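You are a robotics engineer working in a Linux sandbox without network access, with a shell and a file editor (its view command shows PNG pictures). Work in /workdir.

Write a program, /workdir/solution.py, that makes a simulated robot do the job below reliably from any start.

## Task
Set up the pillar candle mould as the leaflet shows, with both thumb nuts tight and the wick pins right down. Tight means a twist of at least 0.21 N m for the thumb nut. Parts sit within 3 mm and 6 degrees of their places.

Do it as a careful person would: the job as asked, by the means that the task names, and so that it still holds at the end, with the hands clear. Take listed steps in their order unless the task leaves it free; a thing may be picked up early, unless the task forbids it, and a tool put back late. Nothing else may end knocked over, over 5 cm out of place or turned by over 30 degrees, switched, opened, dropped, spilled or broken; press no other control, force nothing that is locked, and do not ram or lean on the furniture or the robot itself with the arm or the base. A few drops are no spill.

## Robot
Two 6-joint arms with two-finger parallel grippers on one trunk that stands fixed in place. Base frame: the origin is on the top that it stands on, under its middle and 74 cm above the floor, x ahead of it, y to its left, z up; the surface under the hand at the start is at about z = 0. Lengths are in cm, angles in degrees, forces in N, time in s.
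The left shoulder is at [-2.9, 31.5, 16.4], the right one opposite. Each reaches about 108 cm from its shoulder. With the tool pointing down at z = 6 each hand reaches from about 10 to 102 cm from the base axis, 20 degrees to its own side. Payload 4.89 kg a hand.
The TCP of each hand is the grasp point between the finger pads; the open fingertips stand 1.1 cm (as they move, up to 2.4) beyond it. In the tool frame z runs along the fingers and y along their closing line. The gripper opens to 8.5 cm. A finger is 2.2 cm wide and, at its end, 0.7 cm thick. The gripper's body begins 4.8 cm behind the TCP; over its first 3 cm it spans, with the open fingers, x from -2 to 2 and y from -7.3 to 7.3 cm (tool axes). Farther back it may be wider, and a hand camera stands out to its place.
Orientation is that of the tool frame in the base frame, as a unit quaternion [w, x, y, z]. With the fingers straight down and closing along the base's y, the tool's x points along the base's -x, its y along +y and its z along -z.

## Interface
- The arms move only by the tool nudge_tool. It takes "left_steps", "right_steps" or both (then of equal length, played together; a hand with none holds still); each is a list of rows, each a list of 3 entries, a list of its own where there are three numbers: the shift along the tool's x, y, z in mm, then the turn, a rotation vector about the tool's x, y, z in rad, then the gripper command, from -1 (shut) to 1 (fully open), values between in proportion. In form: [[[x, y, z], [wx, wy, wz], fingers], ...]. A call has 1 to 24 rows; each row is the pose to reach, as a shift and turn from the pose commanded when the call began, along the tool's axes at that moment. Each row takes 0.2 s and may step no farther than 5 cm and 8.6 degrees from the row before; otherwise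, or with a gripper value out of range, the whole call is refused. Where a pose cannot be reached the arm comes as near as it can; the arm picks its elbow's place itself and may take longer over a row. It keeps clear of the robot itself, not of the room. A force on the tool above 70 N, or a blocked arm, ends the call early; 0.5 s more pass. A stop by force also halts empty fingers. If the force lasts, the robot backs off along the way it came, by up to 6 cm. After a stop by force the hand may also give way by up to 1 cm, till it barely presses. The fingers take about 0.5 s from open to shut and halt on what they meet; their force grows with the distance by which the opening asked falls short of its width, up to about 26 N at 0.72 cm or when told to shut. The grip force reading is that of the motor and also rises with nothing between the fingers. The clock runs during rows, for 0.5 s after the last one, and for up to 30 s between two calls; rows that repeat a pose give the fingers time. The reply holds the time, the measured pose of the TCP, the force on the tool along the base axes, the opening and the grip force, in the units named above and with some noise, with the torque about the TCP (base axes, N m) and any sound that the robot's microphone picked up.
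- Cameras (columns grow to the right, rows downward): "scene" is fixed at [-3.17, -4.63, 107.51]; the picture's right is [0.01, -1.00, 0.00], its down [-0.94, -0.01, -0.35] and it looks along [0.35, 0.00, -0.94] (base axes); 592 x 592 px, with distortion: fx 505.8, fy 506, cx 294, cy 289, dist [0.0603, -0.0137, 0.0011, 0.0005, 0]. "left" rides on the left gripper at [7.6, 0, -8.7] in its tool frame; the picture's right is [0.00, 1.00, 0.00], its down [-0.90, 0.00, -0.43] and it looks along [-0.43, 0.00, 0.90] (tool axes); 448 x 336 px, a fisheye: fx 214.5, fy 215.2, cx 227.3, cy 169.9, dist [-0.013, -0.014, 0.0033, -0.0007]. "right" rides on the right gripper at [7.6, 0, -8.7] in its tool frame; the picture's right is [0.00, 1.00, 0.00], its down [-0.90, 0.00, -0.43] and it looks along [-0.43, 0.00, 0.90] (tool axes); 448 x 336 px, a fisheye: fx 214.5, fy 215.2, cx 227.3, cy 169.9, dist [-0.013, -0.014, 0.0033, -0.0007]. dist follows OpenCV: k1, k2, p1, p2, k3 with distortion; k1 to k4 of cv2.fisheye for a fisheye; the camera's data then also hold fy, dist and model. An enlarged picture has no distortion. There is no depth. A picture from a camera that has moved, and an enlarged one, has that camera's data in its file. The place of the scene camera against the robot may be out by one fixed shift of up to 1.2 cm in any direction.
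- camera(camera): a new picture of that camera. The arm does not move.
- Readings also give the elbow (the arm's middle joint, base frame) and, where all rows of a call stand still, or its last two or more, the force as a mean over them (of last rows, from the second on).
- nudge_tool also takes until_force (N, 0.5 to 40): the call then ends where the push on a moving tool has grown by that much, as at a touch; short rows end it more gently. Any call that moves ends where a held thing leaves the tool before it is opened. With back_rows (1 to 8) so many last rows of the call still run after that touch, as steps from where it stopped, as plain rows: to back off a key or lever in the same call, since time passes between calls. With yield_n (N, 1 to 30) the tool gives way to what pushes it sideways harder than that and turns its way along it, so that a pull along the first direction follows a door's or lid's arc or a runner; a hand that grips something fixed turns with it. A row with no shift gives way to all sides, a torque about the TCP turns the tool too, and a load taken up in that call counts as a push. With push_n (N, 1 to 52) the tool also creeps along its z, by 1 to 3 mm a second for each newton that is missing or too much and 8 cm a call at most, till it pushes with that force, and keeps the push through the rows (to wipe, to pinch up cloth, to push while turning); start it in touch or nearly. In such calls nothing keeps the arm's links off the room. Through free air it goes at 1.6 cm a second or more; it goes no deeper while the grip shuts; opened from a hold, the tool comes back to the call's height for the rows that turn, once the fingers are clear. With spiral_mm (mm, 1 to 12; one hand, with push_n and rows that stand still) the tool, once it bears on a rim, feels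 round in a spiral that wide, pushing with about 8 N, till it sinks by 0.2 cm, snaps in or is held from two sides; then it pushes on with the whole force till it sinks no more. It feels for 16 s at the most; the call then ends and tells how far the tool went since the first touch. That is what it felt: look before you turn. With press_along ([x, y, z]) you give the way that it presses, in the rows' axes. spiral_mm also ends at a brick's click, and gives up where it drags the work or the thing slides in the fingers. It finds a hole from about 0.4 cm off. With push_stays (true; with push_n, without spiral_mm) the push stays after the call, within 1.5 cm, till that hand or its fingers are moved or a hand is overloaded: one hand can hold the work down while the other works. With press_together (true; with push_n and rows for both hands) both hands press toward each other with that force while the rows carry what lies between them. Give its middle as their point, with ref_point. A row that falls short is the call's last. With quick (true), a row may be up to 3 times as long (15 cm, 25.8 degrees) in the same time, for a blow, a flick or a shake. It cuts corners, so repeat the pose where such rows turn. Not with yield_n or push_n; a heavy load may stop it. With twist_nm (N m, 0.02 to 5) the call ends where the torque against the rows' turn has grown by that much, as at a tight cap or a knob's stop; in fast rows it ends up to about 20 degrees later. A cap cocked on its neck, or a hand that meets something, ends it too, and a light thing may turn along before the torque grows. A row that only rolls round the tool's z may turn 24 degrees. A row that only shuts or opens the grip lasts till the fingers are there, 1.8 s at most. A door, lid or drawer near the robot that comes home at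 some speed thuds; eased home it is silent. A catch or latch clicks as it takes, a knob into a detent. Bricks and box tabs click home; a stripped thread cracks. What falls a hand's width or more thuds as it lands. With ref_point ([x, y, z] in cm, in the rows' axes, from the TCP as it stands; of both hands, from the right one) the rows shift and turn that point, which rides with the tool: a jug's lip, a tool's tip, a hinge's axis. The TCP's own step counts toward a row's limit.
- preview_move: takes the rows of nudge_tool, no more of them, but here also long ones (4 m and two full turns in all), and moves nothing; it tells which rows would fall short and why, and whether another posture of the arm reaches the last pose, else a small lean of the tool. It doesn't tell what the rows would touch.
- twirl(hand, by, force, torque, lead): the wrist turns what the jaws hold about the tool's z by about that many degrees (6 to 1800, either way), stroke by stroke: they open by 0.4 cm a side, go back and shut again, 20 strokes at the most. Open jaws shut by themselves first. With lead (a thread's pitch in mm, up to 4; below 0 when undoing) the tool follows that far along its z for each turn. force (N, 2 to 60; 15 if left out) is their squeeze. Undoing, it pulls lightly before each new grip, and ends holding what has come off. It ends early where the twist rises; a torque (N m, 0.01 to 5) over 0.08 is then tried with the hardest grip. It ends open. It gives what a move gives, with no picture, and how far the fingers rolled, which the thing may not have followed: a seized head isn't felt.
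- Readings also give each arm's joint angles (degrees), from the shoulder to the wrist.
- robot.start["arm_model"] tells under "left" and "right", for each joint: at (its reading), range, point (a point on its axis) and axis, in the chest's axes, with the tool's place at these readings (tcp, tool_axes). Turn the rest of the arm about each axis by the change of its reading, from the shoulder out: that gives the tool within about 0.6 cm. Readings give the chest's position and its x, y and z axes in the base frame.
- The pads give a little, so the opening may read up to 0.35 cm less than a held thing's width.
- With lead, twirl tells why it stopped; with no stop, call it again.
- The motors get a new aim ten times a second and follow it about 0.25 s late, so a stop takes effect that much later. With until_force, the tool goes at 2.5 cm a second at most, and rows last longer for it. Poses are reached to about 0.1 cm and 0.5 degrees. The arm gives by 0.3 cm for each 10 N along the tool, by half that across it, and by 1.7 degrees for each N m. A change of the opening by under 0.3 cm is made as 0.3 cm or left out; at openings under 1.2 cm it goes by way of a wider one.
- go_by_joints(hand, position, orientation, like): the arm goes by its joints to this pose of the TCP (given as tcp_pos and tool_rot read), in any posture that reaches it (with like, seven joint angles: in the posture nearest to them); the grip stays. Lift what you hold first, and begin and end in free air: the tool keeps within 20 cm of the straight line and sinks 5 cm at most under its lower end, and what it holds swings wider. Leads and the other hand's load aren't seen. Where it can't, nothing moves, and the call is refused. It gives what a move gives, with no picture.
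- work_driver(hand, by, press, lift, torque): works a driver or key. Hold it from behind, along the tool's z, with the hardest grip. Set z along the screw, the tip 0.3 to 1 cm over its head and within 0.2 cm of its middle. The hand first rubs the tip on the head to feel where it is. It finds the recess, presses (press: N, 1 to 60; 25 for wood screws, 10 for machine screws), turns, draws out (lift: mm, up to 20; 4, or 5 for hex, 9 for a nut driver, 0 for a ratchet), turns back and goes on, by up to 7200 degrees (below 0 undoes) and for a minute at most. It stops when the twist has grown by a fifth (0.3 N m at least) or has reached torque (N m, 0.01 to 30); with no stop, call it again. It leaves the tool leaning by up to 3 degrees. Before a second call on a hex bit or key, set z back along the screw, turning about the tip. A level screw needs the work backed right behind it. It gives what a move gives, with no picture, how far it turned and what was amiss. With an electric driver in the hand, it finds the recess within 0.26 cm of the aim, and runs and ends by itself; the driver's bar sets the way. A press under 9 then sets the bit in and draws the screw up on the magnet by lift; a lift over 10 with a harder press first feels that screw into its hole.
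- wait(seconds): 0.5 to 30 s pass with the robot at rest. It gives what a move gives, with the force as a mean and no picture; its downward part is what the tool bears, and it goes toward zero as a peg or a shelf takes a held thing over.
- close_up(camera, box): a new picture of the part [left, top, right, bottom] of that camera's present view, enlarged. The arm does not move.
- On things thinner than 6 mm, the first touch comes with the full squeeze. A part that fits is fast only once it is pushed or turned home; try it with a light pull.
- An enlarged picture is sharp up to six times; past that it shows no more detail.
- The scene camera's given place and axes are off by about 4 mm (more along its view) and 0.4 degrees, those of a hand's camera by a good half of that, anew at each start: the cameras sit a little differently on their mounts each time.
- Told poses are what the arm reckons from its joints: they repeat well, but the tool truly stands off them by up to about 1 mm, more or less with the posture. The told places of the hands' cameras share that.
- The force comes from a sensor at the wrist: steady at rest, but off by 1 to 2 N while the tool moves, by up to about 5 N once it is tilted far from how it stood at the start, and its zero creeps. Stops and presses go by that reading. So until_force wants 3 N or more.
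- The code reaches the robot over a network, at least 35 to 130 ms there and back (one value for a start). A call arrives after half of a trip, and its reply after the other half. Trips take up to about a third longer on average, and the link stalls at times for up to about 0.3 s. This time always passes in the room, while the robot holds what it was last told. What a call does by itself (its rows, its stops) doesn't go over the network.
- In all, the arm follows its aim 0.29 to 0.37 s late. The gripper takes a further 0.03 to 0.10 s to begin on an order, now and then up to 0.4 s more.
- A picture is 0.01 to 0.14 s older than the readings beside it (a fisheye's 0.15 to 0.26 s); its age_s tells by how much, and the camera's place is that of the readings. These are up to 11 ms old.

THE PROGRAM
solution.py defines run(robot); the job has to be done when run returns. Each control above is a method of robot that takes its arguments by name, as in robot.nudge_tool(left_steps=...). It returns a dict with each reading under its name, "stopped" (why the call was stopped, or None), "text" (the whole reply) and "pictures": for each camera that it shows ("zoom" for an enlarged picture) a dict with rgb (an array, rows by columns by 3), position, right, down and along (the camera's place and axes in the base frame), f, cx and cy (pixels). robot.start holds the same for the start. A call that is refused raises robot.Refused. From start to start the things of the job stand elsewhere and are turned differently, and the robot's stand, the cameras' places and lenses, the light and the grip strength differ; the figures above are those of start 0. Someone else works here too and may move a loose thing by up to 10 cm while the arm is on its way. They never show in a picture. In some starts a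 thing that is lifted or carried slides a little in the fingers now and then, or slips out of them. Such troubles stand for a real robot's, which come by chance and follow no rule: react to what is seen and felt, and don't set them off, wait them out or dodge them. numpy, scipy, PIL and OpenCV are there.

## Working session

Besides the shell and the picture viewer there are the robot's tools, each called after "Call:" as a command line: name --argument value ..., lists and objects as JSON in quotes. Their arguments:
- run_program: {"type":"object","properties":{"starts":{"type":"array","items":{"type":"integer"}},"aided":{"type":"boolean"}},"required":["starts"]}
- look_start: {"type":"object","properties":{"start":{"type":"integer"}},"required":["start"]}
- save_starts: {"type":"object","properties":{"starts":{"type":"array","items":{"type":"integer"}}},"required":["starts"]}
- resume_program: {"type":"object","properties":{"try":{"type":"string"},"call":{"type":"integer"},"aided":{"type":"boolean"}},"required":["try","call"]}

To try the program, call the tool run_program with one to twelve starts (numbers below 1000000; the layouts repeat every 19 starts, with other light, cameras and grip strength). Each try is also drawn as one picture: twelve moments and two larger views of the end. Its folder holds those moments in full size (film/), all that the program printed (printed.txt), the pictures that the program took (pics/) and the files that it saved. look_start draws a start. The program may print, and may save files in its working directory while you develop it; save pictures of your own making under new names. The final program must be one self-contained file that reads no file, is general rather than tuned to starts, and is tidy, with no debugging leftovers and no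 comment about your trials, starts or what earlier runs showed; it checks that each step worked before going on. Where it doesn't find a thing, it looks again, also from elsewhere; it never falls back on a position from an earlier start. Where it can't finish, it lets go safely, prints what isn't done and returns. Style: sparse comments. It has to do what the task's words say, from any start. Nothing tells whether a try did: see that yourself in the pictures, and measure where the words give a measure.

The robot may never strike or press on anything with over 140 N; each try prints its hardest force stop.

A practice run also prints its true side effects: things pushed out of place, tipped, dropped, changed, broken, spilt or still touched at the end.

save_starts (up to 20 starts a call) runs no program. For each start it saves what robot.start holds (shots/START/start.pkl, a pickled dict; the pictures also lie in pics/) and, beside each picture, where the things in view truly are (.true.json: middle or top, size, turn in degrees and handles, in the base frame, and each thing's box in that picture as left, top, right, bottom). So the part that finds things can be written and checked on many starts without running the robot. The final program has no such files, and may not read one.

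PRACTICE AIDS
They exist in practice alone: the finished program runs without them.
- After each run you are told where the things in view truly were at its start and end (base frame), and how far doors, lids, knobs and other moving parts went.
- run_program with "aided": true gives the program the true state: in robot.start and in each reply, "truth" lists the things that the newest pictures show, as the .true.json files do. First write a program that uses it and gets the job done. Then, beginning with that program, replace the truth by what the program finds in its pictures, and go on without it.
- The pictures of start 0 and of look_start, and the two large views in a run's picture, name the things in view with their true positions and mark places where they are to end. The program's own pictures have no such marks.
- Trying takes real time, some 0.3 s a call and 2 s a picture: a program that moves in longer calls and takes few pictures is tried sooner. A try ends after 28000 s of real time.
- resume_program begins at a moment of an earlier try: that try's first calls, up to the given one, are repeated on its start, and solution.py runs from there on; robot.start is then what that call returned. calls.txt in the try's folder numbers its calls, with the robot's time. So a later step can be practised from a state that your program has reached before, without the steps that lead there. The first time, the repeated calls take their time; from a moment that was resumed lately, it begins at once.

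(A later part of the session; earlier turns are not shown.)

View /workdir/runs/023_start205/film.png

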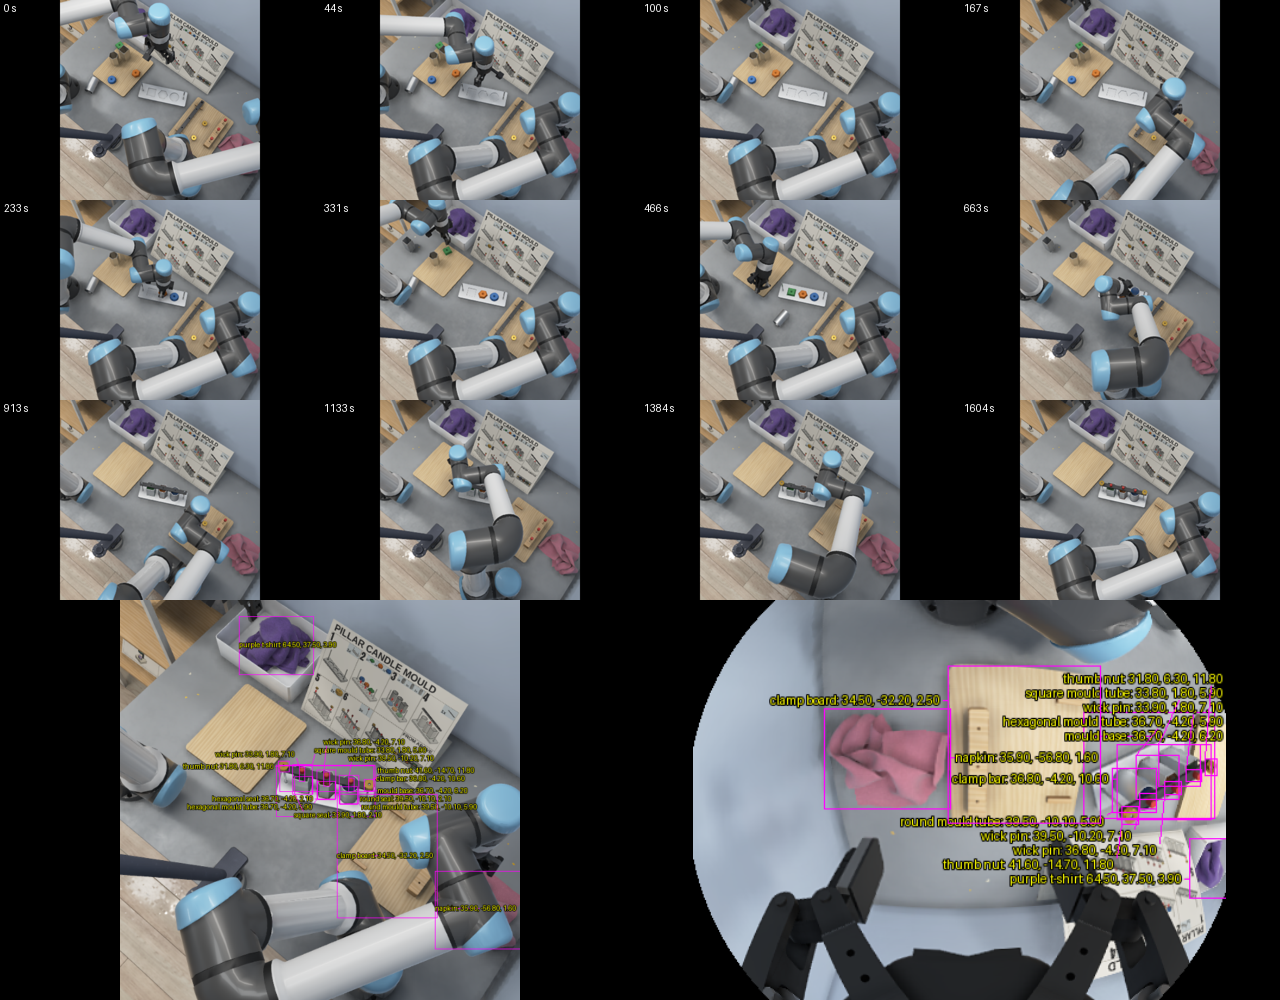

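```bash
cd /workdir/dev; cat p0_geom.py p1_shapes.py p2_arm.py p3_vision.py
```

```text
"""Sets up the pillar candle mould in the leaflet's order: seals, tubes, clamp bar, thumb nuts, wick pins.

Things are found by fitting the edges of their shapes to the pictures of the hand cameras.
Lengths are in cm, angles in degrees, and poses are 4 x 4 matrices.
"""
from functools import cached_property, lru_cache
from itertools import islice, product, takewhile

import cv2
import numpy as np
from scipy.spatial import ConvexHull
from scipy.spatial.transform import Rotation

X, Y, Z = np.eye(3)
inv = np.linalg.inv
norm = np.linalg.norm


def unit(v):
    v = np.asarray(v, float)
    return v / (norm(v, axis=-1, keepdims=True) + 1e-12)


def pose(at=(0, 0, 0), axes=np.eye(3)):
    T = np.eye(4)
    T[:3, :3], T[:3, 3] = axes, at
    return T


def shift(x=0.0, y=0.0, z=0.0):
    return pose((x, y, z))


def turn(axis, degrees):
    return pose(axes=cv2.Rodrigues(unit(axis) * np.radians(degrees))[0])


def twist(d):
    """The pose made of a shift d[:3] and a rotation vector d[3:]."""
    return pose(d[:3], cv2.Rodrigues(np.array(d[3:], float))[0])


def untwist(T):
    return np.r_[T[:3, 3], Rotation.from_matrix(T[:3, :3]).as_rotvec()]


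def apply(T, points):
    return points @ T[:3, :3].T + T[:3, 3]


def angle(a, b):
    return np.degrees(np.arccos(np.clip(np.dot(unit(a), unit(b)), -1, 1)))


def apart(A, B):
    """Distance and angle between two poses."""
    d = untwist(inv(A) @ B)
    return norm(d[:3]), np.degrees(norm(d[3:]))


def heading(T):
    return np.degrees(np.arctan2(T[1, 0], T[0, 0]))


def about(T, motion):
    """T after a motion given in base axes about T's own origin."""
    return pose(T[:3, 3] + motion[:3, 3], motion[:3, :3] @ T[:3, :3])


def align(a, b):
    """The smallest turn that takes direction a to direction b."""
    axis = np.cross(a, b)
    if norm(axis) < 1e-9:
        axis = np.cross(a, (0.6, 0.48, 0.64))
    return turn(axis, angle(a, b))


# ---------------------------------------------------------------- shapes

ROUND = 36
SMOOTH, CREASE, HOLLOW = range(3)


def polygon(sides):
    """Outline by half width, with flats facing along y."""
    a = (np.arange(sides) + 0.5) * 2 * np.pi / sides + np.pi / 2
    return lambda r: np.c_[np.cos(a), np.sin(a)] * r / np.cos(np.pi / sides)


def oblong(length, width, corner):
    """Outline of a rounded rectangle by its outward offset."""
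    a = np.radians((np.arange(4)[:, None] * 90 + np.linspace(0, 90, 4)).ravel())
    signs = np.repeat([[1, 1], [-1, 1], [-1, -1], [1, -1]], 4, axis=0)
    centres = signs * [length / 2 - corner, width / 2 - corner]
    return lambda r: centres + np.c_[np.cos(a), np.sin(a)] * (corner + r)


class Hull:
    """A convex solid."""

    def __init__(self, points):
        self.points = np.asarray(points, float)
        planes = np.unique(ConvexHull(self.points).equations.round(5), axis=0)
        self.normals, self.offsets = planes[:, :3], planes[:, 3]
        low, high = self.points.min(0), self.points.max(0)
        self.centre, self.half = (low + high) / 2, (high - low) / 2

    def distance(self, points):
        return (points @ self.normals.T + self.offsets).max(axis=-1)

    def at_least(self, points):
        """The distance to the box round it."""
        return norm(np.maximum(np.abs(points - self.centre) - self.half, 0), axis=-1)

    def hides(self, points, eye, grow):
        a = points @ self.normals.T + self.offsets - grow
        b = eye @ self.normals.T + self.offsets - grow
        t = a / np.where(np.abs(a - b) < 1e-9, 1e-9, a - b)
        enter = np.where(a > b, t, 0).max(axis=1).clip(0, None)
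        leave = np.where(a < b, t, 1).min(axis=1).clip(None, 1)
        return enter < leave


def box(x, y, z):
    return Hull([(a, b, c) for a in x for b in y for c in z])


class Shape:
    """Samples along the edges of a thing, and convex solids that fill it."""

    def __init__(self, step):
        self.step = step
        self.rows = np.zeros((0, 14))
        self.hulls = []

    def edge(self, a, b, face1, face2, sort, weight):
        n = max(1, round(norm(b - a) / self.step))
        points = a + (np.arange(n)[:, None] + 0.5) / n * (b - a)
        share = min(1.0, norm(b - a) / n / self.step)
        rest = np.r_[unit(b - a), face1, face2, sort, weight * share]
        self.rows = np.vstack([self.rows, np.c_[points, np.tile(rest, (n, 1))]])

    def loft(self, outline, profile, at=(0, 0), ends=(-Z, Z), solid=True, sides=1.0):
        """Sweep a profile of (radius, height, weight of that edge) round an outline."""
        rings = [np.c_[outline(r) + at, np.full(len(outline(r)), z)] for r, z, _ in profile]
        along = np.roll(rings[0], -1, axis=0) - rings[0]
        faces = [unit(np.cross(along, b - a)) for a, b in zip(rings, rings[1:])]
        caps = [np.tile(e, (len(along), 1)) for e in ends]
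        beside = [caps[0], *faces, caps[1]]
        count = len(along)
        for i, ring in enumerate(rings):
            for k in range(count if profile[i][2] else 0):
                a, b = beside[i][k], beside[i + 1][k]
                sort = HOLLOW if np.cross(a, b) @ along[k] > 1e-6 else CREASE
                self.edge(ring[k], ring[(k + 1) % count], a, b, sort, profile[i][2])
        for i, face in enumerate(faces):
            upright = abs(face[0, 2]) < 0.3 and profile[i + 1][1] - profile[i][1] > 0.3
            for k in range(count if upright and sides else 0):
                self.edge(rings[i][k], rings[i + 1][k], face[k - 1], face[k],
                          CREASE if count <= 6 else SMOOTH, sides)
        if solid:
            self.hulls.append(Hull(np.vstack(rings)))
        return self

    def hole(self, outline, radius, height, at=(0, 0), up=1, weight=1.0):
        return self.loft(outline, [(radius, height, weight)], at, (up * Z, up * Z), solid=False)

    def plus(self, other, T):
        """This shape together with another one at pose T."""
        both, rows = Shape(self.step), other.rows.copy()
        rows[:, :12] = (rows[:, :12].reshape(-1, 3) @ T[:3, :3].T).reshape(-1, 12)
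        rows[:, :3] += T[:3, 3]
        both.rows = np.vstack([self.rows, rows])
        both.hulls = self.hulls + [Hull(apply(T, h.points)) for h in other.hulls]
        return both

    @cached_property
    def sparse(self):
        """A few of the samples."""
        rows = self.rows[np.random.default_rng(0).permutation(len(self.rows))]
        smooth = rows[:, 12] == SMOOTH
        share = min(1, 200 / (~smooth).sum())
        return np.vstack([part[:int(share * len(part))] for part in (rows[smooth], rows[~smooth])])

    def seen(self, eye, rows=None):
        """The edge samples that an eye at this place (in the shape's frame) sees."""
        rows = self.rows if rows is None else rows
        to_eye = eye - rows[:, :3]
        front1 = (rows[:, 6:9] * to_eye).sum(1) > 0
        front2 = (rows[:, 9:12] * to_eye).sum(1) > 0
        shows = [front1 != front2, front1 | front2, front1 & front2]
        rows = rows[np.choose(rows[:, 12].astype(int), shows)]
        for hull in self.hulls:
            rows = rows[~hull.hides(rows[:, :3], eye, -0.02)]
        return rows


# ---------------------------------------------------------------- arms

DOWN = pose(axes=np.diag([-1.0, 1.0, -1.0]))
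UPPER_ARM, FOREARM, WRIST_OFFSET, WRIST, HAND = 42.5, 39.2, 13.4, 10.0, 24.2
OPEN = 8.5


def upright(at, yaw=0.0, pitch=0.0):
    """A tool pose with the fingers down; at yaw 0 the camera looks along x."""
    return pose(at) @ turn(Z, yaw) @ DOWN @ turn(Y, pitch)


def tip(gap):
    """How far the fingertips stand beyond the TCP."""
    return np.sqrt(5.7 ** 2 - (gap / 2 - 0.6) ** 2) - 3.28


@lru_cache(maxsize=None)
def hand(gap):
    """Boxes round the hand in the tool frame; the camera's come last."""
    t, h = tip(gap), gap / 2
    fingers = [box((-x, x), (s * y0, s * y1), z) for s in (-1, 1) for x, y0, y1, z in [
        (1.1, h, h + 0.7, (t - 3.8, t)),
        (0.8, h + 0.7, h + 1.3, (t - 3.8, t - 0.65)),
        (1.4, h + 0.2, h + 3.3, (t - 5.8, t - 3.8)),
        (1.9, h + 0.2, 5.3 + h / 2, (-4.8, -3.0))]]
    return fingers + [box((-2, 2), (-7.3, 7.3), (-10, -4.8)),
                      box((-3.8, 3.8), (-3.8, 3.8), (-17, -10)),
                      box((-5.3, -3), (-2, 2), (-12, -8.2)),
                      box((3, 8), (-1.3, 1.3), (-14, -11)),
                      box((6.4, 9.9), (-1.5, 1.5), (-11.8, -8.4))]


class Linkage:
    """Kinematics of one arm in its elbow-up, wrist-down posture."""

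    def __init__(self, start, side):
        model = start["arm_model"][side]
        self.shoulder = np.add(model["point"][0], start["chest position"])
        self.sign = 1 if side == "left" else -1
        self.limits = np.delete(model["range"], 2, axis=0) + [4, -4]

    def frame(self, j1):
        a = np.radians(-self.sign * j1)
        return np.array([np.cos(a), np.sin(a), 0]), np.array([-np.sin(a), np.cos(a), 0])

    def joints(self, T):
        """The joint angles for this tool pose, or None."""
        z = T[:3, 2]
        w = T[:3, 3] - HAND * z - self.shoulder
        if np.hypot(w[0], w[1]) < WRIST_OFFSET + 3:
            return None
        along = np.sqrt(w[0] ** 2 + w[1] ** 2 - WRIST_OFFSET ** 2)
        j1 = -np.degrees(self.sign * np.arctan2(w[1], w[0]) + np.arctan2(WRIST_OFFSET, along))
        e, n = self.frame(j1)
        if abs(z @ n) > 0.93:
            return None
        axis = unit(np.cross(z, n))
        a, b = along - WRIST * (axis @ e), w[2] - WRIST * axis[2]
        bend = (a * a + b * b - UPPER_ARM ** 2 - FOREARM ** 2) / (2 * UPPER_ARM * FOREARM)
        if abs(bend) > 0.97:
            return None
        j3 = np.arccos(bend)
        j2 = np.arctan2(a, b) - np.arctan2(FOREARM * np.sin(j3), UPPER_ARM + FOREARM * bend)
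        j4 = j2 + j3 - np.arctan2(-axis[2], axis @ e)
        j5 = np.pi / 2 + self.sign * np.arcsin(z @ n)
        j6 = np.arctan2(self.sign * np.cross(axis, T[:3, 0]) @ z, -axis @ T[:3, 0])
        q = np.r_[j1, np.degrees([j2, j3, j4, j5, j6])]
        return q if ((q > self.limits[:, 0]) & (q < self.limits[:, 1])).all() else None

    def chain(self, q):
        """The tool pose, and the links as (start, end, radius), at these joint angles."""
        e, n = self.frame(q[0])
        side = -self.sign * n
        j2, j23, a, j5, j6 = np.radians([q[1], q[1] + q[2], q[1] + q[2] - q[3], q[4] - 90, q[5]])
        elbow = self.shoulder + UPPER_ARM * (np.sin(j2) * e + np.cos(j2) * Z)
        wrist = elbow + FOREARM * (np.sin(j23) * e + np.cos(j23) * Z)
        axis = np.cos(a) * e - np.sin(a) * Z
        centre = wrist + WRIST_OFFSET * side + WRIST * axis
        z = np.cos(j5) * np.cross(n, axis) + self.sign * np.sin(j5) * n
        x = -np.cos(j6) * axis + self.sign * np.sin(j6) * np.cross(z, axis)
        links = [(self.shoulder * [1, 1, 0], self.shoulder, 7.0),
                 (self.shoulder, self.shoulder + 14 * side, 8.6),
                 (self.shoulder + 13.8 * side, elbow + 13.8 * side, 6.0),
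                 (elbow + 16 * side, elbow, 6.5),
                 (elbow, wrist, 5.0),
                 (wrist - 2 * side, wrist + 15 * side, 4.8),
                 (centre - 12 * axis, centre, 4.8),
                 (centre - 2 * z, centre + 7 * z, 4.5)]
        return pose(centre + HAND * z, np.c_[x, np.cross(z, x), z]), links


# ---------------------------------------------------------------- pictures

EDGE = 250      # the slope of tone that counts as half an edge


class View:
    """A picture, its camera, and the solids (pose, hull) known to block its sight."""

    def __init__(self, picture, mount, blinds=()):
        self.picture, self.mount, self.blinds = picture, mount, list(blinds)
        axes = np.c_[picture["right"], picture["down"], picture["along"]]
        self.told = pose(picture["position"], Rotation.from_matrix(axes).as_matrix())
        self.rgb = np.asarray(picture["rgb"])
        self.f = picture["f"]
        smooth = [cv2.GaussianBlur(plane.astype(np.float32), (0, 0), 0.8) for plane in cv2.split(self.rgb)]
        self.tone = cv2.merge([(1e4 * np.log(plane + 25)).astype(np.uint16) for plane in smooth])

    @property
    def camera(self):
        return self.told @ self.mount

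    def lens(self, q):
        return lens(self.picture, q)

    def project(self, points):
        return self.lens(apply(inv(self.camera), points))

    def inside(self, uv, margin=4):
        h, w = self.rgb.shape[:2]
        return ((uv > margin) & (uv < [w - 1 - margin, h - 1 - margin])).all(axis=-1)

    def clear(self, points, blinds=()):
        """Which of these points are in the picture with nothing known in front."""
        ok = self.inside(self.project(points))
        for T, hull in [*self.blinds, *blinds]:
            if ok.any():
                back = inv(T)
                ok[ok] = ~hull.hides(apply(back, points[ok]), apply(back, self.camera[:3, 3]), 0.04)
        return ok

    def edges(self, uv, normal, reach, keep=6):
        """Offsets and strengths of the best edges along each normal."""
        s = np.arange(-reach - 2, reach + 3, dtype=np.float32)
        lines = []
        for side in (-2.0, 0.0, 2.0):
            at = uv + side * normal[:, ::-1] * [1, -1]
            grid = (at[:, None] + s[None, :, None] * normal[:, None]).astype(np.float32)
            lines.append(cv2.remap(self.tone, grid, None, cv2.INTER_LINEAR,
                                   borderMode=cv2.BORDER_REPLICATE).astype(np.float32))
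        mean = sum(lines) / 3
        g = norm(mean[:, 2:] - mean[:, :-2], axis=2) / 2
        cross = norm(lines[2] - lines[0], axis=2)[:, 2:-2] / 4
        a, b, c = g[:, :-2], g[:, 1:-1], g[:, 2:]
        sharp = np.clip(b - 1.5 * cross, 0, None)
        strength = np.where((b > a) & (b >= c), sharp ** 2 / (sharp ** 2 + EDGE ** 2), 0)
        offset = s[2:-2] + np.clip(0.5 * (a - c) / (a - 2 * b + c - 1e-9), -0.5, 0.5)
        best = np.argsort(-strength, axis=1)[:, :keep]
        return np.take_along_axis(offset, best, 1), np.take_along_axis(strength, best, 1)


def lens(picture, q):
    """Pixels of points given in the camera's frame."""
    if picture.get("model") == "fisheye":
        r = np.hypot(q[..., 0], q[..., 1]) + 1e-9
        t = np.arctan2(r, q[..., 2]).clip(0, 1.5)
        k = picture["dist"]
        scale = t * (1 + k[0] * t ** 2 + k[1] * t ** 4 + k[2] * t ** 6 + k[3] * t ** 8) / r
    else:
        scale = 1 / np.maximum(q[..., 2], 1e-3)
    focal = [picture["f"], picture.get("fy", picture["f"])]
    return q[..., :2] * scale[..., None] * focal + [picture["cx"], picture["cy"]]


def stitch(tiles, f=520.0):
    """One wide picture from enlarged ones that were taken from the same place."""
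    spans = np.array([[-t["cx"], -t["cy"], t["rgb"].shape[1] - t["cx"], t["rgb"].shape[0] - t["cy"]]
                      for t in tiles]) / np.array([[t["f"]] for t in tiles])
    low, high = spans[:, :2].min(0).clip(-1.15), spans[:, 2:].max(0).clip(None, 1.15)
    size = tuple(int(n) for n in (high - low) * f)
    cx, cy = -low * f
    total, cover = np.zeros((size[1], size[0], 3), np.float32), np.zeros(size[::-1], np.float32)
    for t in tiles:
        zoom = f / t["f"]
        M = np.array([[zoom, 0, cx - zoom * t["cx"]], [0, zoom, cy - zoom * t["cy"]]])
        ramps = [np.minimum(np.arange(n), np.arange(n)[::-1]).clip(0, 40) for n in t["rgb"].shape[:2]]
        weight = cv2.warpAffine(np.outer(*ramps).astype(np.float32), M, size)
        for k, plane in enumerate(cv2.split(np.asarray(t["rgb"], np.float32))):
            total[..., k] += weight * cv2.warpAffine(plane, M, size, borderMode=cv2.BORDER_REPLICATE)
        cover += weight
    total /= cover[..., None] + 1e-6
    rgb = cv2.convertScaleAbs(total)
    return dict(tiles[len(tiles) // 2], rgb=rgb, f=f, cx=cx, cy=cy, valid=cover > 0)


def trace(shape, T, view, reach, blinds=()):
    """Look for the edges of a shape at pose T: per sample, how its pixel moves across the edge
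    with the shape's pose and with the camera's mount, and the edges that lie near."""
    camera = view.camera
    rows = shape.seen(apply(inv(T), camera[:3, 3]))
    rows = rows[view.clear(apply(T, rows[:, :3]), blinds)]
    if len(rows) < 4:
        return None
    world = apply(T, rows[:, :3])
    q = apply(inv(camera), world)
    uv = view.lens(q)
    slope = np.stack([(view.lens(q + 0.01 * e) - uv) / 0.01 for e in (X, Y, Z)], axis=2)
    tangent = np.einsum("nij,nj->ni", slope, rows[:, 3:6] @ (camera[:3, :3].T @ T[:3, :3]).T)
    scale = view.f / norm(q, axis=1)
    normal = unit(tangent[:, ::-1] * [1, -1])
    pull = np.einsum("ni,nij->nj", normal, slope)
    outward = pull @ camera[:3, :3].T
    pixels = int(np.clip(reach * np.median(scale), 3, 45))
    offset, strength = view.edges(uv, normal, pixels)
    return dict(rows=rows, uv=uv, normal=normal, offset=offset, strength=strength, pixels=pixels,
                weight=rows[:, 13] * np.minimum(1, norm(tangent, axis=1) / scale),
                by_pose=np.c_[outward, np.cross(world - T[:3, 3], outward)],
                by_mount=-np.c_[pull, np.cross(q, pull)])


def agreement(miss, strength, width=1.2):
    return (strength * np.exp(-0.5 * (miss / width) ** 2)).max(axis=-1)


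def settle(J, traces, spread, moved, chains=24):
    """The step that best lays the samples on edges, under a prior of this spread.
    Several chains start from different guesses, as parallel edges give false optima."""
    offset, strength, weight = stack(traces, "offset", "strength", "weight")
    width, lean = np.mean([t["pixels"] for t in traces]), moved / spread
    J = (J * spread).astype(np.float32)
    offset, strength = offset.astype(np.float32), strength.astype(np.float32)
    d = np.random.default_rng(0).normal(size=(chains, len(spread))) * width / 1.5
    d /= np.maximum(np.sqrt((J ** 2).mean(0)), width / 1.5) * np.sqrt(len(spread) / 3)
    d[:2] = 0
    first = np.full(chains, max(1.5, width / 4))
    first[0] = max(1.5, width / 2)
    trust = 60 / max(weight.sum(), 60)
    for k in np.linspace(1, 0, 12):
        sigma = (first ** k * 0.9 ** (1 - k)).astype(np.float32)[:, None, None]
        miss = offset - (d.astype(np.float32) @ J.T)[:, :, None]
        near = strength * np.exp(-0.5 * (miss / sigma) ** 2)
        near /= near.sum(2, keepdims=True) + 0.1
        w = near.sum(2) * weight * trust / sigma[:, 0] ** 2
        b = ((near * offset).sum(2) * weight * trust / sigma[:, 0] ** 2) @ J - lean
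        A = (w[:, None] * J.T) @ J + np.eye(len(spread))
        d = np.linalg.solve(A, b[:, :, None])[:, :, 0]
    gain = agreement(offset - (d @ J.T)[:, :, None], strength) @ weight * trust
    return d[np.argmax(gain - 0.25 * ((d + lean) ** 2).sum(1))] * spread


def stack(traces, *keys):
    return [np.concatenate([t[k] for t in traces]) for k in keys]


def fit(shape, T, views, spread, reaches=(0.6, 0.25, 0.1), blinds=(), axes=np.eye(3), pivot=None):
    """Fit a shape's pose to the edges in these views. spread is the doubt of the guess T: three
    shifts along the given axes and three turns about them at the pivot. Gives the pose and a score."""
    spread = np.maximum(np.r_[spread[:3], np.radians(spread[3:])], 1e-5)
    frame, moved = np.kron(np.eye(2), axes), np.zeros(6)
    if pivot is not None:
        frame[:3, 3:] = np.cross(axes.T, T[:3, 3] - pivot).T
    for reach in reaches:
        traces = [t for t in (trace(shape, T, v, reach, blinds) for v in views) if t]
        if not traces:
            return T, 0.0
        d = settle(stack(traces, "by_pose")[0] @ frame, traces, spread, moved)
        T, moved = about(T, twist(frame @ d)), moved + d
    return T, score(shape, T, views, blinds)


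def fit_mount(shape, T, views, blinds):
    """Fit a shape that stands on the table together with the mount that these views share."""
    spread = np.r_[0.5, 0.5, 0.03, np.radians([0.1, 0.1, 1.5]), 0.3, 0.3, 0.3, np.radians([0.3] * 3)]
    mount, moved = views[0].mount, np.zeros(12)
    for reach in (0.8, 0.5, 0.25, 0.1, 0.1):
        traces = [t for t in (trace(shape, T, v, reach, blinds) for v in views) if t]
        if not traces:
            break
        d = settle(np.hstack(stack(traces, "by_pose", "by_mount")), traces, spread, moved)
        T, mount, moved = about(T, twist(d[:6])), mount @ twist(d[6:]), moved + d
        for view in views:
            view.mount = mount
    return T, mount, min(score(shape, T, [v], blinds) for v in views)


def score(shape, T, views, blinds=(), slack=0.0):
    """The share of the shape's visible edges that the pictures bear out.
    Each picture may be off by slack pixels."""
    traces = [t for t in (trace(shape, T, v, 0, blinds) for v in views) if t]
    shifts = np.unique(slack * np.mgrid[-1:1.1:0.5, -1:1.1:0.5].reshape(2, -1).T, axis=0)
    borne = [max(agreement(t["offset"] - (t["normal"] @ s)[:, None], t["strength"]) @ t["weight"] for s in shifts)
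             for t in traces]
    return float(sum(borne) / (sum(t["weight"].sum() for t in traces) + 3))
```

```bash
cd /workdir/dev; cat p4_parts.py p5_motion.py
```

```text
# ---------------------------------------------------------------- the things

CIRCLE = polygon(ROUND)
MOULDS = [("round", ROUND, 2.5, 6.6), ("hexagonal", 6, 2.3, 0.0), ("square", 4, 2.2, -6.6)]
COLOURS = {"round": (214, 15, 0.42, False), "hexagonal": (25, 8, 0.52, False), "square": (127, 28, 0.27, False)}
STUDS = (-11.6, 11.6)
BOARD, PLATE, RECESS, FLANGE, TUBE, BAR, NUT, PIN, STUD = 1.4, 1.6, 0.4, 0.5, 8.5, 0.8, 1.6, 11.2, 12.4
SHANK = 9.47    # the length of a pin under its head
RIM = PLATE - RECESS + FLANGE + TUBE


class Thing:
    """A thing of known shape. Its origin is the middle of its foot, and z its upright axis."""

    def __init__(self, name, shape, fold, margin=0.25, more=(), width=None, low=None, flips=False,
                 tilts=(), floors=(0, BOARD), colour=None, flat=False, distant=None):
        self.name, self.shape, self.fold, self.flips = name, shape, fold, flips
        self.distant = distant or shape     # how it looks from afar
        self.solids = [(h, margin) for h in shape.hulls] + list(more)      # with the room to leave
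        self.bounds = Hull(np.vstack([h.points for h, _ in self.solids]))
        self.width = width      # across the grip
        self.low = low          # the height on it that the fingertips come down to
        self.tilts = tilts      # how it may lie when it doesn't stand
        self.floors = floors    # heights that it may rest on
        self.colour = colour    # hue, its tolerance, least saturation, whether it glares
        self.flat = flat        # other things may lie on it
        self.twins = [turn(Z, 360 * k / fold) for k in range(fold)]
        self.flip = shift(z=2 * self.bounds.centre[2]) @ turn(Y, 180)
        if flips:
            self.twins += [self.flip @ S for S in self.twins]
        self.pose = None
        self.last = None        # where it was when it went missing
        self.seat = None        # its pose on the base, once it is there
        self.refuted = []       # poses that a closer look didn't bear out

    @property
    def middle(self):
        return apply(self.pose, self.bounds.centre)

    @property
    def kind(self):
        return self.name.split()[-1]

    @property
    def corners(self):
        return self.bounds.centre + self.bounds.half * list(product((-1, 1), repeat=3))

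    def lose(self, refuted=False):
        self.refuted += [self.pose] * refuted
        self.last, self.pose, self.seat = self.middle, None, None

    def resting(self, T, floor):
        """T lowered or raised till the thing touches this height."""
        return shift(z=floor - apply(T, self.bounds.points)[:, 2].min()) @ T

    def level(self, T):
        """T put exactly flat if it is nearly so, else None."""
        axes = [Z, -Z]
        if 90 in self.tilts and self.kind != "nut":
            axes += [T[2, :3] * [1, 1, 0]] if self.fold == ROUND else [S[:3, 1] for S in self.twins]
        up = min(axes, key=lambda a: angle(a, T[2, :3]))
        if np.radians(angle(up, T[2, :3])) * 2 * self.bounds.half.max() > 0.65:
            return None
        centre = pose(self.bounds.centre)
        T = about(T @ centre, align(T[:3, :3] @ up, Z)) @ inv(centre)
        P = min((self.resting(T, floor) for floor in self.floors), key=lambda P: abs(P[2, 3] - T[2, 3]))
        return P if abs(P[2, 3] - T[2, 3]) < 0.45 else T

    def twin(self, T, like):
        """Of the poses that look the same as T, the one that is turned most like the other."""
        return max((T @ S for S in self.twins), key=lambda P: np.trace(P[:3, :3].T @ like[:3, :3]))

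    def alike(self, A, B, distance, degrees):
        """Whether two poses of it are the same within these bounds."""
        off = norm(apply(A, self.bounds.centre) - apply(B, self.bounds.centre))
        return off < distance and apart(self.twin(A, B), B)[1] < degrees + 5 * (self.fold == ROUND)


def make_base():
    outline = oblong(26.86, 8.88, 0.7)
    shape = Shape(0.3).loft(outline, [(0.07, 0, 0.5), (0.07, PLATE - 0.07, 0.5), (0, PLATE, 1)])
    plate = Hull(shape.hulls.pop().points * [1, 1, 0.92])
    for _, sides, r, x in MOULDS:
        profile = [(r + 0.145, PLATE, 1), (r + 0.045, PLATE - 0.1, 1), (r + 0.045, PLATE - RECESS, 1)]
        shape.loft(polygon(sides), profile, (x, 0), (Z, Z), solid=False)
    for x in STUDS:
        shape.loft(CIRCLE, [(0.28, PLATE + 0.6, 0), (0.28, STUD - 0.3, 0), (0.2, STUD, 1)], (x, 0))
    return Thing("mould base", shape, 1, 0.3, [(plate, 0.05)], floors=[0], flat=True)


def make_seal(name, sides, r):
    outline = polygon(sides)
    shape = Shape(0.15).loft(outline, [(r, 0, 0.5), (r, 0.42, 1)])
    shape.loft(outline, [(r - 0.24, 0.42, 0.5), (r - 0.24, 1.44, 1), (r - 0.44, 1.76, 1)], ends=(Z, Z))
    shape.hole(CIRCLE, 0.7, 1.76).hole(CIRCLE, 0.19, 0, up=-1, weight=4)
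    return Thing(name + " seal", shape, sides, width=2 * r - 0.48, low=0.53,
                 tilts=(24, 180), colour=COLOURS[name])


def make_tube(name, sides, r):
    outline = polygon(sides)
    near, far = [Shape(0.21).loft(outline, [(r + blur, 0, 1), (r + blur, TUBE, 1)], sides=0.5)
                 .hole(outline, r - 0.17 - blur, TUBE).hole(outline, r - 0.17 - blur, 0, up=-1)
                 for blur in (0, 0.06)]
    return Thing(name + " tube", near, sides, width=2 * r, low=5.4, flips=True, tilts=[90], distant=far)


def make_bar():
    shape = Shape(0.2).loft(oblong(25.6, 2.0, 0.4), [(0, 0, 0.7), (0, BAR - 0.08, 0.7), (-0.08, BAR, 1)])
    for x, wide, narrow in [(x, 0.5, 0.36) for x in STUDS] + [(m[3], 0.34, 0.2) for m in MOULDS]:
        shape.loft(CIRCLE, [(wide, BAR, 3), (narrow, BAR - 0.14, 0)], (x, 0), (Z, Z), solid=False)
    return Thing("clamp bar", shape, 2, 0.1, width=2.0, low=0.12, flips=True,
                 tilts=[90], floors=(0, BOARD, 2.6))


def make_nut():
    shape = Shape(0.1).loft(CIRCLE, [(0.8, 0, 0.5), (0.8, 0.55, 0)], sides=0)
    shape.loft(polygon(12), [(1.355, 0.55, 1), (1.355, NUT - 0.08, 1), (1.275, NUT, 1)])
    return Thing("thumb nut", shape.hole(CIRCLE, 0.375, NUT), 12, width=2.71, low=0.45,
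                 tilts=(45, 90, 180), colour=(46, 11, 0.42, True))


def make_pin():
    shape = Shape(0.1).loft(CIRCLE, [(0.15, 0, 4), (0.15, SHANK, 0)], sides=0.5)
    shape.loft(CIRCLE, [(0.684, SHANK, 1), (0.684, 10.975, 1), (0.5, PIN, 1)])
    return Thing("wick pin", shape, ROUND, width=1.4, low=9.75,
                 tilts=[87], floors=(0, 1.55), colour=(1, 11, 0.42, False))


def make_board():
    return Shape(1.0).loft(oblong(28, 24, 1.2), [(0, 0, 0.5), (0, BOARD, 1)])


def make_tube_board():
    return Thing("tube board", make_board(), 2, 0.06, floors=[0], flat=True)


def make_clamp_board():
    shape = make_board().loft(oblong(17.6, 3, 0.1), [(0, BOARD, 0), (0, 4.9, 1)], (1.9, -7.45), sides=0)
    blocks = [(box((x - 0.6, x + 0.6), (5.4, 10.6), (0, 2.55)), 0.06) for x in (-9, 9)]
    return Thing("clamp board", shape, 1, 0.1, blocks, floors=[0], flat=True)


def make_leaflet():
    shape = Shape(1.0).loft(lambda x: np.array([[x, -21], [9.65, -21], [9.65, 21], [x, 21]]),
                            [(-9.65, 0, 1), (4.3, 26.5, 1)])
    return Thing("leaflet", shape, 1, 0.6, floors=[0])


def make_basket():
    shape = Shape(1.0).loft(oblong(22, 29, 1.5), [(0, 0, 0.5), (0, 9, 1)])
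    return Thing("basket", shape, 2, 0.45, [(box((-8.5, 8.5), (-12, 12), (9, 13.5)), 0.45)], floors=[0])


# ---------------------------------------------------------------- moving

class Mishap(Exception):
    """A step went wrong in a way that another attempt may mend."""


PICTURE = (448, 336)
BALL = unit([p for p in product((-1, 0, 1), repeat=3) if any(p)]) * 1.08


@lru_cache(maxsize=None)
def fixtures(right, left):
    """The room, with the wall and the shelf at these y."""
    return [(np.eye(4), box(*spans), margin) for *spans, margin in [
        ((-50, 150), (-150, 150), (-10, 0), 0.06),      # table
        ((69, 100), (-150, 150), (0, 150), 0.6),        # walls
        ((-50, 150), (-150, right), (0, 150), 0.6),
        ((34, 100), (left, 150), (0, 150), 0.6),        # shelf
        ((-12, 6.8), (-4, 4), (0, 12), 0.8),            # camera stand
        ((-30, 0.5), (-2, 2), (0, 150), 0.8)]]


def between(A, B, step=1.0):
    """Poses along the straight way from A to B, without A."""
    distance, degrees = apart(A, B)
    d = untwist(inv(A) @ B)
    count = int(max(distance, degrees / 3) / step) + 1
    return [A @ twist(d * k / count) for k in range(1, count + 1)]


def outline(path, count=24):
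    """The few poses that trace a path best, without its first."""
    points = np.array([np.r_[T[:3, 3], 12 * T[:3, 0], 12 * T[:3, 2]] for T in path])
    keep = [0, len(path) - 1]
    for _ in range(count - 1):
        line = np.array([np.interp(range(len(path)), keep, column[keep]) for column in points.T])
        keep = sorted({*keep, int(norm(points - line.T, axis=1).argmax())})
    return [path[k] for k in keep[1:]]


def beads(links):
    """Balls (centre, radius) that cover these links."""
    return np.vstack([np.c_[np.linspace(a, b, round(norm(b - a) / 4) + 2),
                            np.full(round(norm(b - a) / 4) + 2, r)] for a, b, r in links])


def separation(hull, frames, halves):
    """A lower bound of the distance from a hull to each box (frame, half sizes)."""
    axes, centres = frames[:, :3, :3], frames[:, :3, 3]
    reach = (np.abs(hull.normals @ axes) * halves[:, None]).sum(2)
    local = (hull.points - centres[:, None]) @ axes
    return np.maximum((centres @ hull.normals.T + hull.offsets - reach).max(1),
                      (np.maximum(local.min(1), -local.max(1)) - halves).max(1))


class Arm:
    def __init__(self, robot, side):
        self.robot, self.side = robot, side
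        self.linkage = Linkage(robot.start, side)
        self.mount = np.eye(4)      # the hand camera's true pose in its told one
        self.lens = robot.start["pictures"][side]
        self.eye = inv(self.read(robot.start).tool) @ View(self.lens, self.mount).told
        self.aloft = upright((36, 10 * self.linkage.sign, 28))
        self.opening = OPEN
        self.load = None            # the thing that is held
        self.grip = None            # its pose in the tool frame
        self.trail = []             # the way that it has come since it was parked
        self.calibrated = self.parked = False

    def read(self, reply):
        w, *v = reply[self.side + "_tool_rot"]
        self.tool = pose(reply[self.side + "_tcp_pos"], Rotation.from_quat([*v, w]).as_matrix())
        self.q = np.delete(reply[self.side + "_joint angles"], 2)
        self.gap = reply[self.side + "_finger_gap"]
        self.stopped = reply["stopped"]
        return self

    def take_in(self, reply):
        """Read a reply, and see that what should be in the hand still is."""
        self.read(reply)
        if self.load:
            self.load.pose = self.tool @ self.grip
            if self.gap < 0.4:
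                thing, self.load = self.load, None
                thing.lose()
                raise Mishap(f"the {thing.name} is not in the hand")

    def hand(self, gap=None):
        gap = max(self.gap, self.opening) if gap is None else gap
        return hand(round(float(np.clip(gap, 0, OPEN)), 1))

    def solids(self):
        links = self.linkage.chain(self.q)[1]
        return ([(np.eye(4), Hull(np.vstack([a + r * BALL, b + r * BALL])), 2.0) for a, b, r in links]
                + [(self.tool, h, 2.0) for h in self.hand()])

    def clearance(self, path, solids, gap=None, load=None, extra=0.0):
        """The least room that the arm, with a load (thing, grip), has along these tool poses.
        It counts in each solid's margins beyond the one that is needed: below zero is too near."""
        joints = [self.linkage.joints(T) for T in path]
        if any(q is None for q in joints):
            return -np.inf
        pieces = [(np.eye(4), h) for h in self.hand(gap)] + ([(load[1], load[0].bounds)] if load else [])
        frames = np.array(path)[:, None] @ np.array([T @ pose(h.centre) for T, h in pieces])
        halves = np.array([h.half for _, h in pieces])
        least, balls = 3.0, []
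        for q, boxes in zip(joints[::-2], frames[::-2]):
            links = self.linkage.chain(q)[1]
            own = beads([links[0], (*links[1][:2], 6.5), links[2], links[4]])
            local = (own[:, :3] - boxes[:, None, :3, 3]) @ boxes[:, :3, :3]
            room = norm(np.maximum(np.abs(local) - halves[:, None], 0), axis=2) - own[:, 3]
            least = min(least, room.min() / 1.5 - 1)
            balls.append(beads(links[1:]))
        balls = np.vstack(balls)
        frames, halves = frames.reshape(-1, 4, 4), np.tile(halves, (len(path), 1))
        for T, hull, margin in solids:
            back = inv(T)
            points = apply(back, balls[:, :3])
            near = hull.at_least(points) - balls[:, 3] < 3
            if near.any():
                room = (np.maximum(hull.distance(points[near]), hull.at_least(points[near])) - balls[near, 3]).min()
                least = min(least, room / max(margin, 0.6) - 1)
            near = hull.at_least(apply(back, frames[:, :3, 3])) - norm(halves, axis=1) < 4 * margin + extra
            if near.any():
                room = separation(hull, back @ frames[near], halves[near]).min()
                least = min(least, (room - extra) / margin - 1)
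        return least

    def swings(self, A, B):
        """Two ways from A to B: on a straight line, and as the joints would go."""
        a, b = self.linkage.joints(A), self.linkage.joints(B)
        count = int(max(apart(A, B)[0], np.abs(a - b).max() / 1.5)) + 1
        shares = np.arange(1, count + 1) / count
        curved = [self.linkage.chain(a + k * (b - a))[0] for k in shares]
        return [pose(A[:3, 3] + k * (B - A)[:3, 3], T[:3, :3]) for k, T in zip(shares, curved)], curved

    def steps(self, rows):
        """These poses as the robot takes them."""
        fingers, steps, last = float(np.clip(2 * self.opening / OPEN - 1, -1, 1)), [], np.zeros(3)
        for d in [untwist(inv(self.tool) @ T) for T in rows]:
            last = min(d[3:], d[3:] - 2 * np.pi * unit(d[3:]), key=lambda w: norm(w - last))
            steps.append([(d[:3] * 10).tolist(), last.tolist(), fingers])
        return {self.side + "_steps": steps}

    def manages(self, path):
        """Whether the robot reckons that the arm can follow this path from where it is."""
        try:
            return "short" not in self.robot.preview_move(**self.steps(outline([self.tool, *path])))["text"]
        except self.robot.Refused:
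            return True

    def play(self, rows, **options):
        """Send the tool through these poses, one to a row."""
        for i in range(0, len(rows), 24):
            self.take_in(self.robot.nudge_tool(**self.steps(rows[i:i + 24]), **options))
            if self.stopped:
                break
        return self.stopped

    def follow(self, path, pace=3.5):
        """Go along a fine path, starting and ending gently."""
        rows, last, stride = [], self.tool, 1.0
        for i, T in enumerate(path):
            ahead = apart(last, path[i + 1]) if i + 1 < len(path) else (np.inf, 0)
            if max(ahead[0], ahead[1] / 2) > min(stride, pace, 1 + 0.5 * (len(path) - i)):
                rows.append(T)
                last, stride = T, stride + 1.0
        if self.play(rows):
            raise Mishap(f"the {self.side} arm {self.stopped}")

    def go(self, T, pace=3.5):
        self.follow(between(self.tool, T), pace)

    def feel(self, T, force=6.0, step=0.25):
        """Go slowly toward T; tells whether something was touched."""
        return bool(self.play(between(self.tool, T, step), until_force=force))

    def press(self, force, rows=None):
        """Bear straight down with this force, standing still or along these poses."""
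        self.play(rows or [self.tool] * 6, push_n=force, press_along=(-self.tool[2, :3]).tolist())

    def fingers(self, opening):
        self.opening = min(opening, OPEN)
        self.play([self.tool] * 2)

    def rest(self):
        self.take_in(self.robot.wait(seconds=0.5))

    def tiles(self, low, high, size):
        """One view of this part of the picture, made of enlarged squares."""
        spots = [np.linspace(a, b - size, int(np.ceil((b - a - size) / (0.86 * size))) + 1) if b - a > size
                 else [np.clip((a + b - size) / 2, 0, n - size)] for a, b, n in zip(low, high, PICTURE)]
        boxes = [[int(x), int(y), int(x) + size, int(y) + size] for y in spots[1] for x in spots[0]]
        zooms = [self.robot.close_up(camera=self.side, box=b)["pictures"]["zoom"] for b in boxes]
        zooms = [dict(z, cx=z["cx"] - 0.5, cy=z["cy"] - 0.5) for z in zooms]
        return View(stitch(zooms) if len(zooms) > 1 else zooms[0], self.mount,
                    [(self.tool, h) for h in self.hand(self.gap)[:-2]])

    def panorama(self):
        self.rest()
        view = self.tiles((58, 6), (396, 286), 126)
        view.blinds += [(T, hull) for T, hull, _ in self.solids()[:3]]
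        if self.load:
            view.blinds += [(self.load.pose, hull) for hull in self.load.shape.hulls]
        return view

    def look(self, thing, T, border=0.8):
        """An enlarged view of a thing that is expected at pose T."""
        corners = thing.corners + border * np.sign(thing.corners - thing.bounds.centre)
        points = np.vstack([np.linspace(a, b, 5) for a, b in product(corners, corners)])
        uv = lens(self.lens, apply(inv(self.tool @ self.eye @ self.mount) @ T, points))
        low, high = [end.clip((20, 0), (428, 290)) for end in (uv.min(0), uv.max(0))]
        return self.tiles(low, high, int(np.clip(max(high - low) + 1, 80, 170)))
```

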